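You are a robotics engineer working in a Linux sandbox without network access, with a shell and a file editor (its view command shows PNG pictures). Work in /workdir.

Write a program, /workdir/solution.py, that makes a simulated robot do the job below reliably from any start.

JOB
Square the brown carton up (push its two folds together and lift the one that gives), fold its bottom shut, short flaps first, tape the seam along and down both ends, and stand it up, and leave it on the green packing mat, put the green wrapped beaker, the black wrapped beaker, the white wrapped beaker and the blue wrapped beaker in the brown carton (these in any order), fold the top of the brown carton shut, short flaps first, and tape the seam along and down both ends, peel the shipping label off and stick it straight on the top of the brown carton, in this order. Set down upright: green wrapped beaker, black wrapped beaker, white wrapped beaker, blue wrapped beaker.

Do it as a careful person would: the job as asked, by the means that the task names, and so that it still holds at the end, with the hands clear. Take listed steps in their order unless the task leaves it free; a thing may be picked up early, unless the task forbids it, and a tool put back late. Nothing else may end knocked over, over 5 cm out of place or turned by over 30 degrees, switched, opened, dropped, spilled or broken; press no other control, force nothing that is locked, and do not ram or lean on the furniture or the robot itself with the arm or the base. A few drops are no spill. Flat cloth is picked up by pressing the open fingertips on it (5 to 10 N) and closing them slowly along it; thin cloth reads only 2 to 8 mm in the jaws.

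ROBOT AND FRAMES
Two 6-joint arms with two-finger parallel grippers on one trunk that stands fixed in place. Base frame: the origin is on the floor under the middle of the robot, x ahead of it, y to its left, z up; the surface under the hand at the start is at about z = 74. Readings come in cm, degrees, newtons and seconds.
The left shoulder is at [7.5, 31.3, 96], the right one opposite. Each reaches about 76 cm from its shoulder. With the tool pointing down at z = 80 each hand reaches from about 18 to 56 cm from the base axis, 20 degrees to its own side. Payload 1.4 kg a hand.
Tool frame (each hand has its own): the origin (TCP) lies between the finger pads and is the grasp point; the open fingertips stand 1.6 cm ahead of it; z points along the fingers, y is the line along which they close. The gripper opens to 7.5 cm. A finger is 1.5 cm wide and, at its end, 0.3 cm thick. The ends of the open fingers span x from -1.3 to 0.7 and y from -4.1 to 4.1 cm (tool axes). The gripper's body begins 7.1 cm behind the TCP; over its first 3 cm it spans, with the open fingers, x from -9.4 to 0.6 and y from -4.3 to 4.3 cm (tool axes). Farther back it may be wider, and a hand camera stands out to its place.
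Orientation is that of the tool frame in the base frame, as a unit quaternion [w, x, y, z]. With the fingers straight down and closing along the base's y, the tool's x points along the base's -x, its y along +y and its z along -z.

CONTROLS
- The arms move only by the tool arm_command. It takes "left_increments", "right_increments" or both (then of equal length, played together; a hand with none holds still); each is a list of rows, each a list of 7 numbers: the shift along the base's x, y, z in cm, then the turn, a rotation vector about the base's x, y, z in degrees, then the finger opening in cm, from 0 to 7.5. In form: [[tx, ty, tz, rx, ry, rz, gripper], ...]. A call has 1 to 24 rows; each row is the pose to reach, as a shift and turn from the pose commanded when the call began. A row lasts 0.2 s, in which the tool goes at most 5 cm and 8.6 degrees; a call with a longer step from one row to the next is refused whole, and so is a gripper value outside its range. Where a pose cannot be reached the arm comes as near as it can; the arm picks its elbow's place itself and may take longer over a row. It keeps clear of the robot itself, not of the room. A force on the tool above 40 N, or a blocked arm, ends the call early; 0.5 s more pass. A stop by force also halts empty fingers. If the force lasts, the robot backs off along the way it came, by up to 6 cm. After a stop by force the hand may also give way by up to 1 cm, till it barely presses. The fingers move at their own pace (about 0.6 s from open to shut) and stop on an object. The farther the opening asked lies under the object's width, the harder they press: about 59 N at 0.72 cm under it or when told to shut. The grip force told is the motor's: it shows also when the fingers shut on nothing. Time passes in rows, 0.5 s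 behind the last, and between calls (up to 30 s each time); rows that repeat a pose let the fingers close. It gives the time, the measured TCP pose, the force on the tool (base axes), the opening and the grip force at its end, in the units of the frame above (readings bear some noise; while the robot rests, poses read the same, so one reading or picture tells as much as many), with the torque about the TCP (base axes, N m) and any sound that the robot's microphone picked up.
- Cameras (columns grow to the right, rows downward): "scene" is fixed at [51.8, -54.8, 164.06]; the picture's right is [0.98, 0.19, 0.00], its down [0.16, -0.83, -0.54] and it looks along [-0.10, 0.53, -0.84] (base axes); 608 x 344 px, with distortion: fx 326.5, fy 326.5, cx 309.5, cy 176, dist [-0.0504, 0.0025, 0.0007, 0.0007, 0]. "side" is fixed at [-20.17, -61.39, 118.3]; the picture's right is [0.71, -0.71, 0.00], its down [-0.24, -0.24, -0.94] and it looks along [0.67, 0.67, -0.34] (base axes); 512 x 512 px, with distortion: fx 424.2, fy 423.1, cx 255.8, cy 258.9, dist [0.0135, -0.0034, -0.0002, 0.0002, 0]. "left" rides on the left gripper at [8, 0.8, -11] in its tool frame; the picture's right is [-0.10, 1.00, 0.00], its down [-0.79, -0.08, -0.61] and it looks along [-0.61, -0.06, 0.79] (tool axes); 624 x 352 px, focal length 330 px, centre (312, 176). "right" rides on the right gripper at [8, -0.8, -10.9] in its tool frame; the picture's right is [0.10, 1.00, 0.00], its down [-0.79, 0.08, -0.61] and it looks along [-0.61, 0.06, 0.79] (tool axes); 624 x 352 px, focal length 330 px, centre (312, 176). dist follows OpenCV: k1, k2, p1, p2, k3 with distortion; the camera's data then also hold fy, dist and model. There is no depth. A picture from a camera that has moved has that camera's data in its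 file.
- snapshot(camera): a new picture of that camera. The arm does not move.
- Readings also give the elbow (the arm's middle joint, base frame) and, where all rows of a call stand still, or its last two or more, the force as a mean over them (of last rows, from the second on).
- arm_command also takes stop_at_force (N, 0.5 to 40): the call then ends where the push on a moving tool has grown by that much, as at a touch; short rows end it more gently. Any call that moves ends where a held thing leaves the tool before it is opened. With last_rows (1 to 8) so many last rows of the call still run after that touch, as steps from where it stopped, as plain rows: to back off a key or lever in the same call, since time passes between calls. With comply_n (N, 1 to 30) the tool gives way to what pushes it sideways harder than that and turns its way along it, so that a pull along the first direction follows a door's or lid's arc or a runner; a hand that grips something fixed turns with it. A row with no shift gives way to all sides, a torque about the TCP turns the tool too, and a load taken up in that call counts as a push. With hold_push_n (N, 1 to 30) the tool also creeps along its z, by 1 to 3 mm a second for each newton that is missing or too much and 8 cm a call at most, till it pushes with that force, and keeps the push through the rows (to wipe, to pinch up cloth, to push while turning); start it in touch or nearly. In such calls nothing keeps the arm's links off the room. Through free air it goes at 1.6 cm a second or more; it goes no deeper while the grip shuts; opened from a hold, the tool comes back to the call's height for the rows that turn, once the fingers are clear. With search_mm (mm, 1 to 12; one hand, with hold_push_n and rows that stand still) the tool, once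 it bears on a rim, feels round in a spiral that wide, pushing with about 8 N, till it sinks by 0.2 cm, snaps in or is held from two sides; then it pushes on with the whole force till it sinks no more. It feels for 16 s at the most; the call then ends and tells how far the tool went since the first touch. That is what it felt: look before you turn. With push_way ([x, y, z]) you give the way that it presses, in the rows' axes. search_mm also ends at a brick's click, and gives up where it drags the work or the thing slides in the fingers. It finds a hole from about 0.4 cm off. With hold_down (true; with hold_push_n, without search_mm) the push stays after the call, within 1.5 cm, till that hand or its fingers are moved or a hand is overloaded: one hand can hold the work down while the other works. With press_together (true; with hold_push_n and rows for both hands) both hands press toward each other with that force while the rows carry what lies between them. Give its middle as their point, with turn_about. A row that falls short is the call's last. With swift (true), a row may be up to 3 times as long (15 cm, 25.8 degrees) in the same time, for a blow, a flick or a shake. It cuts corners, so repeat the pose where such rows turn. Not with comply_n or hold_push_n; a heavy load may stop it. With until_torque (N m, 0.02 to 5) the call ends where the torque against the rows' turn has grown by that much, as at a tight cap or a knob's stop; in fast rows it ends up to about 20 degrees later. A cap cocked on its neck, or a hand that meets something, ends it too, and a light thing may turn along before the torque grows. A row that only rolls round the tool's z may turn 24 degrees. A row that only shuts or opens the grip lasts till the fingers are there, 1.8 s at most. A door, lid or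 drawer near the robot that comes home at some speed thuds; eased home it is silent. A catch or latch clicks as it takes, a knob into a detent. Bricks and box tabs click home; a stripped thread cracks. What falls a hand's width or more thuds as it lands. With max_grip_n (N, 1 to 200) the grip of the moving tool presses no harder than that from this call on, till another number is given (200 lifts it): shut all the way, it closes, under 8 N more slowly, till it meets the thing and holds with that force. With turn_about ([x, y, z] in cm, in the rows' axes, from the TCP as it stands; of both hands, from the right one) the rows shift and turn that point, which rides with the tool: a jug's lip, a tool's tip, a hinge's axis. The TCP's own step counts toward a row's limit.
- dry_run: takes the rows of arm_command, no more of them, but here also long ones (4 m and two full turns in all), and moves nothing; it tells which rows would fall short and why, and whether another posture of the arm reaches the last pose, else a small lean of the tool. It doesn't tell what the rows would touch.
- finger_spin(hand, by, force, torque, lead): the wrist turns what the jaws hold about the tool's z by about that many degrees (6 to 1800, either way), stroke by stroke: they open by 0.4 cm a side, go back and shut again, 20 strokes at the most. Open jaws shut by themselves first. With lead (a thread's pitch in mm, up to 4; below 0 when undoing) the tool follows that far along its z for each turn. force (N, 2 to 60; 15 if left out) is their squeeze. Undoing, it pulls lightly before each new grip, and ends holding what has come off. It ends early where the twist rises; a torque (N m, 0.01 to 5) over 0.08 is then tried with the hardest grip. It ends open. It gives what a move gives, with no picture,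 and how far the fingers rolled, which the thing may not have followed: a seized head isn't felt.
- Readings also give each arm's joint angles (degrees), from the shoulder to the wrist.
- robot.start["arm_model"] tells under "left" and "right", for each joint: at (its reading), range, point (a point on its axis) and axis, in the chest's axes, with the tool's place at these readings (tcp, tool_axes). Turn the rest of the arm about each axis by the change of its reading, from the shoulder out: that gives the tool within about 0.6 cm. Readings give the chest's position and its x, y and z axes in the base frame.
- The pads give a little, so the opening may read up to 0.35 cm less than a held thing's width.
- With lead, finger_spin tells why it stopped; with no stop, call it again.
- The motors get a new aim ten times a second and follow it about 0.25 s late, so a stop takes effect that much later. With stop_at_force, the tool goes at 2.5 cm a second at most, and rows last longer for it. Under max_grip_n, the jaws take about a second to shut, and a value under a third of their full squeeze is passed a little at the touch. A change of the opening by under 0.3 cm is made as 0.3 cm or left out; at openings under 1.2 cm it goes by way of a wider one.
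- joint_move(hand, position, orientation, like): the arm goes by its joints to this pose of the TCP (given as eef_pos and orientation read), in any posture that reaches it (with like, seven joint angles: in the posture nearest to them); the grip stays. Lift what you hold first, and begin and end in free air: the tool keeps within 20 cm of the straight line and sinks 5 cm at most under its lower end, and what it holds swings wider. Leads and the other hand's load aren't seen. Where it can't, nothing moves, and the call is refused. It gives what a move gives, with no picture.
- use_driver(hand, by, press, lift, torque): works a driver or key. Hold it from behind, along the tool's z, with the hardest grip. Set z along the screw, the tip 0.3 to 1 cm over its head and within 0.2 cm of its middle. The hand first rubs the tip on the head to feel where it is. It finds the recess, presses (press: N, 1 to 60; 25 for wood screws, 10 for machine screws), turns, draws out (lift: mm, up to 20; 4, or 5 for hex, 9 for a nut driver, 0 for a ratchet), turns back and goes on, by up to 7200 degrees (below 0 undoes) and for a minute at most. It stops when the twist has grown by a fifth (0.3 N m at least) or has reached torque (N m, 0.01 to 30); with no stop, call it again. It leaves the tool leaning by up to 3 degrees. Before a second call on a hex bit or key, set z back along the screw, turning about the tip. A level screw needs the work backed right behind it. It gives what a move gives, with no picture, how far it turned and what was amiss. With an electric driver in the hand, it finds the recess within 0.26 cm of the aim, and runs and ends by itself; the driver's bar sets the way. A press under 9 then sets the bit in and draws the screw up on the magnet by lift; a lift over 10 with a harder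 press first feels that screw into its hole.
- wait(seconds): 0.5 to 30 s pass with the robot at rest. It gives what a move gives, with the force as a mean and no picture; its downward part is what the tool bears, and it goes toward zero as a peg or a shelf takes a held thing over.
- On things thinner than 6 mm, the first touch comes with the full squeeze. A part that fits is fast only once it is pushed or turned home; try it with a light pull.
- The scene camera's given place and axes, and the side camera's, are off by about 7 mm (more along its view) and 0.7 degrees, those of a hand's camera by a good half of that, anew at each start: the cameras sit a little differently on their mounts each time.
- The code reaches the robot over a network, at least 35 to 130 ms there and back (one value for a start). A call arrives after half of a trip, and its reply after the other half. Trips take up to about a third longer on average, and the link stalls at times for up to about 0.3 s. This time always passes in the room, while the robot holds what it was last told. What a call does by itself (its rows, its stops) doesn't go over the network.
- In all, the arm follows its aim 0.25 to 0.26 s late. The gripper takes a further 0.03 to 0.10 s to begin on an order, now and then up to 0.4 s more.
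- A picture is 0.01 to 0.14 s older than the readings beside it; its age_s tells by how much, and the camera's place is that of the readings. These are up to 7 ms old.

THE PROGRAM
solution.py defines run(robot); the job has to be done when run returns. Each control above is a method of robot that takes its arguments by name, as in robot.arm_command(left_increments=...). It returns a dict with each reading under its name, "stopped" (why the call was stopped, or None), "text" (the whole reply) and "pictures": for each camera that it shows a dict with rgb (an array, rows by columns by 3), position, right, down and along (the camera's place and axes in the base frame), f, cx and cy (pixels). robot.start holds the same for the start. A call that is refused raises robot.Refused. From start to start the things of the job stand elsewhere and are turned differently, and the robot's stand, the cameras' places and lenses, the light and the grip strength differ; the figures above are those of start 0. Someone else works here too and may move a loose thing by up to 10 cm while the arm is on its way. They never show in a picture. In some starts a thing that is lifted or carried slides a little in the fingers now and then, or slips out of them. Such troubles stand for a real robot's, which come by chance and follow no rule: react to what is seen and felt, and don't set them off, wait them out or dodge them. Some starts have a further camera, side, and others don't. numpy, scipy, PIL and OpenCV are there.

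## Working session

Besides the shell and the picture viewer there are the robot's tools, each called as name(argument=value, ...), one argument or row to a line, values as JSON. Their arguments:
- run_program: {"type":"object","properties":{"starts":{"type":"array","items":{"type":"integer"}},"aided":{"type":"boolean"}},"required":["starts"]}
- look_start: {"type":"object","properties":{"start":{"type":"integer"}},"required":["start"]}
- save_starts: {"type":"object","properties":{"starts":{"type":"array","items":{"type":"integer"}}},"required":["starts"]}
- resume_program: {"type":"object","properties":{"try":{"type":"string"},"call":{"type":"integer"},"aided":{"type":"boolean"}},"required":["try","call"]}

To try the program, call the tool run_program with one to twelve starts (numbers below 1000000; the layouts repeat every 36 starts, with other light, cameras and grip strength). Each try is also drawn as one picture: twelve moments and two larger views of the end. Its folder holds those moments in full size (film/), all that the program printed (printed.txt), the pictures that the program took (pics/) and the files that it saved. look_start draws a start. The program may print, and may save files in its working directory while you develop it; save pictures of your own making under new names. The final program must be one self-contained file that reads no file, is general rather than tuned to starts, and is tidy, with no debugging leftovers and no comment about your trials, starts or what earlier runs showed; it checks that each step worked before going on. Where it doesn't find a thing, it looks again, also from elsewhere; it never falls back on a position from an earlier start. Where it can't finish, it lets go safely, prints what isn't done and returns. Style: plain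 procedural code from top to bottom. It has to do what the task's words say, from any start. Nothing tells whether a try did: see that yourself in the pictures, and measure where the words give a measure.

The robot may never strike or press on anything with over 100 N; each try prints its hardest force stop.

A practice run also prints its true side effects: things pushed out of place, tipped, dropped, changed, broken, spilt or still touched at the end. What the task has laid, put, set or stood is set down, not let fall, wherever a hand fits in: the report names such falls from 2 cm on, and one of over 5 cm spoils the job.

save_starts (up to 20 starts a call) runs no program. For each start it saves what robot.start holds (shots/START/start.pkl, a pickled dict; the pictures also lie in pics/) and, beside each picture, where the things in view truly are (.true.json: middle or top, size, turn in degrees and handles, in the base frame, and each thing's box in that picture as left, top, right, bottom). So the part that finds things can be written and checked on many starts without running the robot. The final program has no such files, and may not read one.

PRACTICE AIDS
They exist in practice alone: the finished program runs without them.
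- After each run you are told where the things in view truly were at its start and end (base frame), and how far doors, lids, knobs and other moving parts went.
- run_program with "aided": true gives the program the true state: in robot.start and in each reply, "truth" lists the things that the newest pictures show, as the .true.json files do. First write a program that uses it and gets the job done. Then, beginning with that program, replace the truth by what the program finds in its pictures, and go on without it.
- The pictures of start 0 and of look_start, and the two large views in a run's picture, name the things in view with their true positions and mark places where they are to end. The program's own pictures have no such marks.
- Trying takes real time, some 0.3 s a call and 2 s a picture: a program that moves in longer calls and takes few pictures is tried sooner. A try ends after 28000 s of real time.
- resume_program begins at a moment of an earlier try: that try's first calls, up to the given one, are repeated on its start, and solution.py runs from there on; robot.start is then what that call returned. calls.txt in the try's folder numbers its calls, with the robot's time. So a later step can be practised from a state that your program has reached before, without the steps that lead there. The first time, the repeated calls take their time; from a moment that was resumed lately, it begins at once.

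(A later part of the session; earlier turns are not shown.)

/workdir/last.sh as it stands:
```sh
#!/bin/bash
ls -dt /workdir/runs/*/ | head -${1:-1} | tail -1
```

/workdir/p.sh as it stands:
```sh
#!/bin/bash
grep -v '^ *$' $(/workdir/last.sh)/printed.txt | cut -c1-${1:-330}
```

resume_program(
  try="071_start1",
  call=212,
  aided=true,
)

```text
start 1: the program ran to its end; ended at 943 s after 169 calls; force stops 0; side effects: carton back top is still touched; carton front top is still touched; picture: runs/072_start1/film.png
truly, at the start (base frame, cm): brown carton middle [45.6, -1.2, 74.4], turned -87.0 degrees; green packing mat top [42.5, -5.0, 74.2], turned -90.0 degrees; green wrapped beaker middle [39.5, 22.9, 77.6], turned 113.0 degrees; brown carton inside top [41.1, -1.4, 82.0], turned -87.0 degrees; black wrapped beaker middle [30.7, 34.4, 77.6], turned -84.0 degrees; white wrapped beaker middle [49.7, 40.9, 77.6], turned -169.0 degrees; blue wrapped beaker middle [38.9, 33.4, 77.6], turned 131.0 degrees; shipping label middle [60.2, 26.6, 81.5], turned -99.0 degrees; brown carton left bottom flap middle [37.0, 2.0, 75.0], turned to 0.0 degrees (shut 90.0, open 0.0); brown carton front bottom flap middle [36.7, -1.6, 74.4], turned to 0.0 degrees (shut 90.0, open 0.0); brown carton left wall middle [45.4, 2.3, 75.0], turned to 2.0 degrees (shut 90.0, open 0.0); brown carton back bottom flap middle [37.4, -16.5, 75.3], turned to 0.0 degrees (shut 90.0, open 0.0); brown carton back wall middle [46.3, -16.1, 75.3], turned to 178.0 degrees (shut 90.0, open 0.0); brown carton left top flap middle [53.9, 2.7, 75.0], turned to 0.0 degrees (shut 90.0, open 0.0); brown carton front top flap middle [54.5, -0.8, 74.4], turned to 0.0 degrees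 (shut 90.0, open 0.0); brown carton right wall middle [46.5, -19.7, 74.6], turned to 2.0 degrees (shut 90.0, open 0.0)
truly, at the end (base frame, cm): brown carton middle [49.5, -5.8, 79.4], turned -49.0 degrees; green wrapped beaker middle [51.1, -14.7, 78.5], turned 94.0 degrees; black wrapped beaker middle [45.7, -19.3, 78.5], turned -124.0 degrees; white wrapped beaker middle [41.2, -14.1, 78.1], turned 151.0 degrees; blue wrapped beaker middle [46.5, -9.5, 78.1], turned 93.0 degrees; shipping label middle [60.2, 26.6, 81.5], turned -99.0 degrees; brown carton left top flap middle [39.2, -5.5, 84.1], turned to 90.0 degrees (shut 90.0, open 0.0); brown carton back top flap middle [41.2, -13.9, 84.6], turned to 89.2 degrees (shut 90.0, open 0.0); brown carton front top flap middle [46.6, -8.3, 84.5], turned to 90.3 degrees (shut 90.0, open 0.0); brown carton left wall middle [36.5, -2.7, 79.4], turned to 87.5 degrees (shut 90.0, open 0.0); brown carton back wall middle [38.3, -16.4, 79.4], turned to 92.5 degrees (shut 90.0, open 0.0); brown carton right top flap middle [48.6, -16.7, 84.1], turned to 90.0 degrees (shut 90.0, open 0.0); brown carton front bottom flap middle [46.6, -8.3, 74.4], turned to 90.0 degrees (shut 90.0, open 0.0); brown carton right bottom flap middle [48.6, -16.7, 74.7], turned to 89.7 degrees (shut 90.0, open 0.0); brown carton right wall middle [51.3, -19.5, 79.4], turned to 87.5 degrees (shut 90.0, open 0.0); red tape gun middle [52.8, -43.7, 76.9], turned 30.0 degrees
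truly, parts that move: brown carton left bottom flap turns from 90 (shut) to 0 (open) degrees: 0 at the start, 0 to 89.9 on the way, 89.7 at the end; brown carton front bottom flap turns from 90 (shut) to 0 (open) degrees: 0 at the start, 0 to 90.2 on the way, 90 at the end; brown carton left wall turns from 90 (shut) to 0 (open) degrees: 2 at the start, 2 to 87.5 on the way, 87.5 at the end; brown carton back bottom flap turns from 90 (shut) to 0 (open) degrees: 0 at the start, 0 to 90.2 on the way, 90 at the end; brown carton back wall turns from 90 (shut) to 0 (open) degrees: 178 at the start, 92.5 to 178 on the way, 92.5 at the end; brown carton left top flap turns from 90 (shut) to 0 (open) degrees: 0 at the start, 0 to 144.7 on the way, 90 at the end; brown carton front top flap turns from 90 (shut) to 0 (open) degrees: 0 at the start, -3.8 to 90.3 on the way, 90.3 at the end; brown carton right wall turns from 90 (shut) to 0 (open) degrees: 2 at the start, 2 to 87.5 on the way, 87.5 at the end
```

```bash
cd /workdir && ./p.sh 150 | grep -v "^left (\|^right ("
```

```text
  T  t=536 c[ 43.  -16.7  79.4] u[-0. -1.  0.] w[-0. -0. -1.] bb=90 bt=1 bw=92 ft=1 rb=90 rt=-0 rw=88
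[ 46.1 -24.1  74. ] [ 46.72 -23.93  74.95]
  T  t=593 c[ 43.  -16.7  79.4] u[-0. -1.  0.] w[-0. -0. -1.] bb=90 bt=1 bw=92 ft=1 rb=90 rt=-0 rw=88
[ 39. -24.  74.] [ 39.32 -23.89  74.95]
  T  t=654 c[ 43.  -16.7  79.4] u[-0. -1.  0.] w[-0. -0. -1.] bb=90 bt=1 bw=92 ft=1 rb=90 rt=-0 rw=88
[ 46.1 -17.2  74. ] [ 46.75 -17.13  74.55]
  T  t=711 c[ 43.  -16.7  79.4] u[-0. -1.  0.] w[-0. -0. -1.] bb=90 bt=1 bw=92 ft=1 rb=90 rt=-0 rw=88
[ 39.  -17.1  74. ] [ 39.35 -17.09  74.55]
  T  t=770 c[ 43.  -16.7  79.4] u[-0. -1.  0.] w[-0. -0. -1.] bb=90 bt=1 bw=92 ft=1 rb=90 rt=-0 rw=88
SAVED filled call 310
  a12 f3.8 s11.6 c [43.0 -16.7 79.4] h-0 tilt0 th88 b=1 f=1 l=5 r=13 | 
  a12 f3.8 s10.8 c [43.0 -16.7 79.4] h-0 tilt0 th88 b=1 f=1 l=11 r=35 | 
  both c [43.0 -16.7 79.4] h-0 tilt0 th88 b=1 l=145 r=102 | 
  free c [43.0 -16.7 79.4] h-0 tilt0 th88 b=1 f=1 l=88 r=104 | 
SAVED shorts call 332
  down c [43.0 -16.7 79.4] h-0 tilt0 th88 b=1 f=-2 l=88 r=106 | 
  a12 f6.8 s24.5 c [43.0 -16.7 79.4] h-0 tilt0 th88 b=11 f=-2 l=88 r=106 | 
  a33 f5.9 s34.0 c [43.0 -16.7 79.4] h-0 tilt0 th88 b=20 f=-2 l=88 r=106 | 
  a42 f5.6 s40.7 c [43.0 -16.7 79.4] h-0 tilt0 th88 b=28 f=-2 l=88 r=106 | 
  a49 f5.6 s48.0 c [43.0 -16.7 79.4] h-0 tilt0 th88 b=37 f=-2 l=88 r=106 | 
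  a57 f5.6 s55.7 c [43.0 -16.7 79.4] h-0 tilt0 th88 b=47 f=-2 l=88 r=106 | 
  a64 f5.5 s56.2 c [43.0 -16.7 79.4] h-0 tilt0 th88 b=48 f=-2 l=88 r=106 | 
  a65 f6.1 s57.1 c [43.0 -16.7 79.4] h-0 tilt0 th88 b=48 f=-2 l=88 r=106 | 
  a66 f6.6 s56.8 c [43.0 -16.7 79.4] h-0 tilt0 th88 b=48 f=-2 l=88 r=106 | 
  a65 f7.2 s56.7 c [43.0 -16.7 79.4] h-0 tilt0 th88 b=48 f=-3 l=88 r=106 | 
  a65 f7.9 s57.3 c [43.0 -16.7 79.4] h-0 tilt0 th88 b=48 f=-3 l=88 r=106 | 
  a66 f8.4 s57.2 c [43.1 -16.7 79.4] h-0 tilt0 th88 b=48 f=-3 l=88 r=106 | 
  a66 f9.0 s57.2 c [43.1 -16.7 79.4] h-0 tilt0 th88 b=48 f=-3 l=88 r=106 | 
  a66 f9.6 s56.8 c [43.0 -16.7 79.4] h-0 tilt0 th88 b=48 f=-3 l=88 r=106 | 
  a65 f10.3 s57.0 c [43.0 -16.7 79.4] h-0 tilt0 th88 b=48 f=-3 l=88 r=106 | 
  a66 f10.9 s56.6 c [43.1 -16.7 79.4] h-0 tilt0 th88 b=49 f=-3 l=88 r=106 | 
  a65 f11.5 s56.8 c [43.1 -16.7 79.4] h-0 tilt0 th88 b=49 f=-3 l=88 r=106 | 
   #353 stopped in row 6 (left hand): the arm was blocked (hand on something outside); the commanded pose is now the measured one
  end c [43.1 -16.7 79.4] h-0 tilt0 th88 b=80 f=-4 l=89 r=97 | 
  free c [43.1 -16.7 79.4] h-0 tilt0 th88 b=45 f=-1 l=88 r=89 | 
SAVED trapped call 358
  yawed c [44.0 -11.1 79.4] h41 tilt0 th88 b=45 f=-1 l=88 r=89 | 
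SAVED yawed call 365
  a12 f6.8 s12.1 c [43.9 -11.1 79.4] h41 tilt0 th88 b=45 f=11 l=88 r=89 | 
  end c [43.9 -11.1 79.4] h41 tilt0 th88 b=45 f=90 l=90 r=90 | 
  free c [43.9 -11.1 79.4] h41 tilt0 th88 b=45 f=52 l=89 r=89 | 
  above c [43.9 -11.1 79.4] h41 tilt0 th88 b=45 f=52 l=89 r=89 | 
  held c [43.9 -11.1 79.4] h41 tilt0 th88 b=89 f=90 l=90 r=90 | 
SAVED held call 381
```

```bash
cd /workdir; wc -l src/*.py exp/dev.py; ls
```

```text
   61 src/beakers.py
  173 src/calib.py
    8 src/const.py
  156 src/flaps.py
   89 src/kin.py
  219 src/move.py
   93 src/see.py
  114 src/steps.py
  107 src/tape.py
  142 exp/dev.py
 1162 total
__pycache__
crop.py
exp
fake.py
last.sh
mk.py
mk.sh
mont.py
p.sh
pics
runs
shots
solution.py
src
start0
tmp
```

```bash
cd /workdir; cat src/kin.py src/const.py src/move.py
```

```text
import numpy as np
import cv2
from scipy.spatial.transform import Rotation as Rot
from scipy.optimize import least_squares

np.set_printoptions(precision=2, suppress=True, linewidth=170)
EX, EY, EZ = np.eye(3)
SIDE = {"left": 1.0, "right": -1.0}
LIMITS = np.array([[-148, 173], [-88, 118], [2, 175], [-88, 88], [2, 178], [-118, 118]], float)


def vec(*a):
    return np.array(a, float)


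def unit(v):
    return np.asarray(v, float) / np.linalg.norm(v)


def rot(axis, deg):
    return from_rotvec(unit(axis) * deg)


def rotvec(R):
    return np.degrees(Rot.from_matrix(R).as_rotvec())


def from_rotvec(v):
    return cv2.Rodrigues(np.radians(np.asarray(v, float)))[0]


def from_quat(q):
    return Rot.from_quat([q[1], q[2], q[3], q[0]]).as_matrix()


def to_quat(R):
    q = Rot.from_matrix(R).as_quat()
    return [float(q[3]), float(q[0]), float(q[1]), float(q[2])]


def frame(z, x):
    """Tool axes with the fingers along z and the camera's side as near to x as can be."""
    z = unit(z)
    x = unit(np.asarray(x, float) - z * np.dot(x, z))
    return np.column_stack([x, np.cross(z, x), z])


def wrap(deg):
    return (deg + 180.0) % 360.0 - 180.0


def forward(hand, q):
    """TCP, tool axes, and the points and axes of the six joints, at joint angles q."""
    s = SIDE[hand]
    pts = np.array([[6, 30 * s, 91.9], [8, 30 * s, 96], [8, 30 * s, 122.4], [2, 30 * s, 146.9], [2, 30 * s, 154.3], [2, 30 * s, 154.3]])
    axes = np.array([[0, 0, -s], [0, 1, 0], [0, 1, 0], [0, 1, 0], [-s, 0, 0], [0, 1, 0]], float)
    R, t = np.eye(3), np.zeros(3)
    P, A = [], []
    for p, a, angle in zip(pts, axes, q):
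        P.append(R @ p + t)
        A.append(R @ a)
        turn = from_rotvec(a * angle)
        t = t + R @ (p - turn @ p)
        R = R @ turn
    tool = np.array([[1, 0, 0], [0, 0, -s], [0, s, 0]], float)
    return R @ vec(6.4, 13.37 * s, 154.3) + t, R @ tool, np.array(P), np.array(A)


def inverse(hand, p, R):
    """Joint angles that reach a pose, and the degrees left to the nearest joint limit (below 0: out of reach)."""
    s = SIDE[hand]
    w = p - 4.4 * R[:, 0] - 16.63 * R[:, 2] - vec(6, 30 * s, 96)
    az = np.arctan2(w[1], w[0])
    out, normal = vec(np.cos(az), np.sin(az), 0), vec(-np.sin(az), np.cos(az), 0)
    z = R[:, 2]
    q5 = np.degrees(np.arccos(np.clip(-s * np.dot(z, normal), -1, 1)))
    pitch = np.arctan2(np.dot(z, out), z[2])
    a, b = np.dot(w, out) - 2 - 7.4 * np.sin(pitch), w[2] - 7.4 * np.cos(pitch)
    upper, fore, kink = 26.4, np.hypot(6, 24.5), np.arctan2(6, 24.5)
    c = (a * a + b * b - upper ** 2 - fore ** 2) / (2 * upper * fore)
    bend = np.arccos(np.clip(c, -1, 1))
    q2 = np.arctan2(a, b) - np.arctan2(fore * np.sin(bend), upper + fore * np.cos(bend))
    q3 = bend + kink
    q4 = wrap(np.degrees(pitch - q2 - q3))
    x0 = out * np.cos(pitch) - EZ * np.sin(pitch)
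    q6 = -s * np.degrees(np.arctan2(np.dot(np.cross(x0, R[:, 0]), z), np.dot(x0, R[:, 0])))
    q = vec(-s * np.degrees(az), np.degrees(q2), np.degrees(q3), q4, q5, q6)
    room = min(np.min(q - LIMITS[:, 0]), np.min(LIMITS[:, 1] - q), np.degrees(bend) - 12 - 100 * max(0.0, c - 1))
    return q, room


# ---------------------------------------------------------------- sizes of the things (cm)

TABLE_Z = 74.0
MAT_Z = 74.2
MAT_HALF = vec(15.0, 21.5, 0)
FINGER = [(0.7, 0, 1.6), (0.7, 0.35, 1.6), (-1.3, 0, 1.6), (-1.3, 0.35, 1.6), (1.2, 0, -6.5), (1.2, 2.8, -6.5), (-8.5, 0, -6.5), (-8.5, 1.0, -6.5)]


# ---------------------------------------------------------------- moving the arms

S = {}
LINK_MASS = (1.47, 0.98, 0.47, 0.4, 0.7)
FLEX = vec(0, 0.05, 0.04, 0.25, 0.1, 0)
PLAY = vec(0, 0, 0, 0.07, 0.18, 0)
STIFFNESS = vec(80, 80, 80, 10, 10, 10)
FRICTION = vec(0.15, 0.46, 0.44, 0.33, 0.3, 0.25)
TIP = vec(0.3, 0, 1.6)
HOME = vec(-25, -5, 100, 65, 90, 0)


class Failed(Exception):
    """A step that could not be done."""


def begin(robot):
    S["robot"], S["now"] = robot, robot.start
    S["offset"] = {h: np.zeros(6) for h in SIDE}
    S["shift"] = {h: np.zeros(3) for h in SIDE}
    S["mount"] = {h: np.zeros(6) for h in SIDE}
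    S["grip"] = {h: 7.5 for h in SIDE}
    for key in ("sent", "goal", "push", "drag"):
        S[key] = {}
    for hand in SIDE:
        take_stock(hand)


def take_stock(hand):
    """Goes on from where the arm is, as the robot does after a stop."""
    S["sent"][hand], S["goal"][hand] = joints(hand), joints(hand)
    S["push"][hand], S["drag"][hand] = np.zeros(6), np.zeros(6)


def joints(hand):
    return np.delete(np.array(S["now"][hand + "_joint angles"], float), 2)


def width(hand):
    return float(S["now"][hand + "_width"])


def sag(hand, q):
    """How far the gears give under the arm's weight, in degrees, beyond what the motors read."""
    p, R, P, A = forward(hand, q)
    at = np.array([(P[1] + P[2]) / 2, (P[2] + P[3]) / 2, (P[3] + P[4]) / 2, P[4] + 2 * R[:, 2], P[4] + 8 * R[:, 2]])
    torque = np.zeros(6)
    for j in range(1, 6):
        arm = (np.array(LINK_MASS)[j - 1:, None] * (at[j - 1:] - P[j])).sum(0) / 100
        torque[j] = 9.81 * (A[j][1] * arm[0] - A[j][0] * arm[1])
    return FLEX * torque + PLAY * np.tanh(torque / 0.1)


def true_pose(hand, q):
    p, R = forward(hand, q + S["offset"][hand] + sag(hand, q))[:2]
    return p + S["shift"][hand], R


def pose(hand):
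    """Where the tool is."""
    return true_pose(hand, joints(hand))


def aim(hand):
    """Where the tool was last told to be."""
    return true_pose(hand, S["goal"][hand])


def tip(hand, spot=TIP):
    p, R = pose(hand)
    return p + R @ spot


def tip_at(point, R, force=(0, 0, 0), spot=TIP, opening=None):
    """The waypoint that has a spot of the hand, the shut fingertips unless told otherwise, at a point, pushing with a force."""
    return point - R @ spot, R, np.append(force, np.cross(R @ spot, force) / 100), opening


def bearing(hand, spot=TIP):
    """The force with which a spot of the hand pushes, from how far the joints' springs are wound up."""
    p, R, P, A = forward(hand, joints(hand))
    wound = np.radians(S["sent"][hand] - FRICTION * S["drag"][hand] - joints(hand)) * STIFFNESS
    weight = 1 / (FRICTION * STIFFNESS)
    return np.linalg.lstsq(np.cross(A, p + R @ spot - P) / 100 * weight[:, None], wound * weight, rcond=None)[0]


def solve(hand, p, R):
    """Motor angles for a true pose, and the room left to the joints' ends."""
    q, room = inverse(hand, p - S["shift"][hand], R)
    q = q - S["offset"][hand]
    q = q - sag(hand, q)
    return q, min(room, np.min(q - LIMITS[:, 0]), np.min(LIMITS[:, 1] - q))


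def within_limits(q):
    return np.clip(q, LIMITS[:, 0] + vec(1, 1, 22, 1, 1, 1), LIMITS[:, 1] - 1)


def reach(hand, p, R):
    """Joint angles for a pose. Where that is out of reach, the hand leans as little as it takes to bring its fingertips there."""
    q, room = solve(hand, p, R)
    if room < 2 or q[2] < 36:
        def miss(x):
            at, axes = true_pose(hand, x)
            return np.append(at + axes @ TIP - p - R @ TIP, 0.03 * rotvec(axes @ R.T))
        low, high = within_limits(LIMITS[:, 0]) + vec(1, 1, 12, 1, 1, 1), within_limits(LIMITS[:, 1]) - 1
        fit = least_squares(miss, np.clip(q, low + 0.1, high - 0.1), bounds=(low, high), x_scale=10, max_nfev=20, xtol=1e-4)
        if np.linalg.norm(fit.fun[:3]) > 1 or np.linalg.norm(fit.fun[3:]) > 0.03 * 45:
            raise Failed("a pose is out of the %s arm's reach" % hand)
        q = fit.x
    return q


def play(tracks, **options):
    """Runs rows of (joint angles, push, opening) on one arm or both. Returns False if a call was stopped or fell short.

    The joints are springs with friction, so each is sent beyond its goal by what the push and the friction take.
    Every call eases in and out, or the arm would go on swinging."""
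    count = max(len(t) for t in tracks.values())
    knots = {}
    for h, t in tracks.items():
        knots[h] = [np.append(S["sent"][h], t[0][2])]
        for q, push, grip in list(t) + [t[-1]] * (count - len(t)):
            p, _, P, A = forward(h, q)
            lead = np.degrees((np.cross(p - P, push[:3]) / 100 + push[3:]) * A).sum(1) / STIFFNESS
            before = knots[h][-1][:6] - FRICTION * S["drag"][h]
            S["drag"][h] = np.clip(S["drag"][h] + (q + lead - before) / 0.2, -1, 1)
            knots[h].append(np.append(within_limits(q + lead + FRICTION * S["drag"][h]), grip))
        S["goal"][h], S["push"][h], S["grip"][h] = t[-1]
    rows = {h: [] for h in tracks}
    for k in range(count):
        parts = 1
        while any(too_long(h, np.linspace(knots[h][k], knots[h][k + 1], parts + 1)) for h in tracks):
            parts += 1
        for h in tracks:
            rows[h] += list(np.linspace(knots[h][k], knots[h][k + 1], parts + 1)[1:])
    total = len(next(iter(rows.values())))
    for part in np.array_split(np.arange(total), -(-total // 22)):
        args = {}
        for h in rows:
            p0, R0 = forward(h, S["sent"][h])[:2]
            track = np.array([rows[h][k] for k in (*part, part[-1], part[-1])])
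            eased = np.vstack([S["sent"][h], S["sent"][h], track[:, :6]])
            steps = [(*forward(h, q)[:2], grip) for q, grip in zip((eased[:-2] + eased[1:-1] + eased[2:]) / 3, track[:, 6])]
            args[h + "_increments"] = [[float(v) for v in (*(p - p0), *rotvec(R @ R0.T), np.clip(grip, 0, 7.5))] for p, R, grip in steps]
            S["sent"][h] = track[-1, :6]
        S["now"] = S["robot"].arm_command(**args, **options)
        if S["now"]["stopped"] or "out of reach" in S["now"]["text"]:
            for h in rows:
                take_stock(h)
            return False
    return True


def too_long(hand, track):
    poses = [forward(hand, q[:6])[:2] for q in track]
    return np.abs(track[1, :3] - track[0, :3]).max() > 4.5 or any(np.linalg.norm(b[0] - a[0]) > 4.5 or np.linalg.norm(rotvec(b[1] @ a[1].T)) > 8.0 for a, b in zip(poses, poses[1:]))


def follow(step=3.0, turn=7.0, grips=None, rest=0, options=None, **paths):
    """Takes one tool or both through waypoints (place, axes[, force[, opening]]) at so many cm and degrees a row."""
    S["grip"].update(grips or {})
    last = {h: (*aim(h), S["push"][h], S["grip"][h]) for h in paths}
    tracks = {h: [] for h in paths}
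    for k in range(max(len(path) for path in paths.values())):
        goals = {}
        for h, path in paths.items():
            p, R, push, grip = (*path[min(k, len(path) - 1)], None, None)[:4]
            goals[h] = (np.asarray(p, float), R, np.append([] if push is None else push, np.zeros(6))[:6], last[h][3] if grip is None else grip)
        spins = {h: rotvec(goals[h][1] @ last[h][1].T) for h in paths}
        count = max(max(np.linalg.norm(goals[h][0] - last[h][0]) / step, np.linalg.norm(spins[h]) / turn,
                        np.linalg.norm((goals[h][2] - last[h][2])[:3]) / 3, 1) for h in paths)
        for t in np.linspace(0, 1, int(np.ceil(count - 0.01)) + 1)[1:]:
            for h in paths:
                p, push, grip = (last[h][i] + (goals[h][i] - last[h][i]) * t for i in (0, 2, 3))
                tracks[h].append((reach(h, p, from_rotvec(spins[h] * t) @ last[h][1]), push, grip))
        last = goals
    return play({h: t + t[-1:] * rest for h, t in tracks.items()}, **(options or {}))


def go(hand, *path, grip=None, **how):
    return follow(grips=None if grip is None else {hand: grip}, **{hand: path}, **how)


def moved(hand, d):
    """The waypoint that lies so far from where the tool was last told to be."""
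    p, R = aim(hand)
    return p + d, R


def swing(grips=None, **goals):
    """Goes to a pose, or to joint angles, by the joints, through free air."""
    S["grip"].update(grips or {})
    return play({h: [(g if len(g) == 6 else reach(h, *g[:2]), np.zeros(6), S["grip"][h])] for h, g in goals.items()})


def set_grip(force=None, **grips):
    return play({h: [(S["goal"][h], S["push"][h], grip)] * 2 for h, grip in grips.items()}, **({"max_grip_n": force} if force else {}))


def pause(seconds):
    S["now"] = S["robot"].wait(seconds=seconds)


def hand_axes(heading, forward_lean=0.0, side_lean=0.0):
    """Tool axes: fingers down with the camera behind them, leant to the left and forward, then turned to a heading."""
    return rot(EZ, heading) @ rot(EY, -forward_lean) @ rot(EX, side_lean) @ frame(-EZ, -EX)


def spare(hand, *waypoints):
    """The least room that the joints have at these waypoints, counting a stretched or folded elbow as a limit."""
    return min(min(room, q[2] - 36, 160 - q[2]) for q, room in (solve(hand, *w[:2]) for w in waypoints))


def best_lean(hand, path, wanted=0, least=-20):
    """The lean, as near to the wanted one as may be, with which the waypoints path(lean) are in easy reach."""
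    return max(range(least, 71, 4), key=lambda lean: min(spare(hand, *path(lean)), 12) - abs(lean - wanted) / 8)
```

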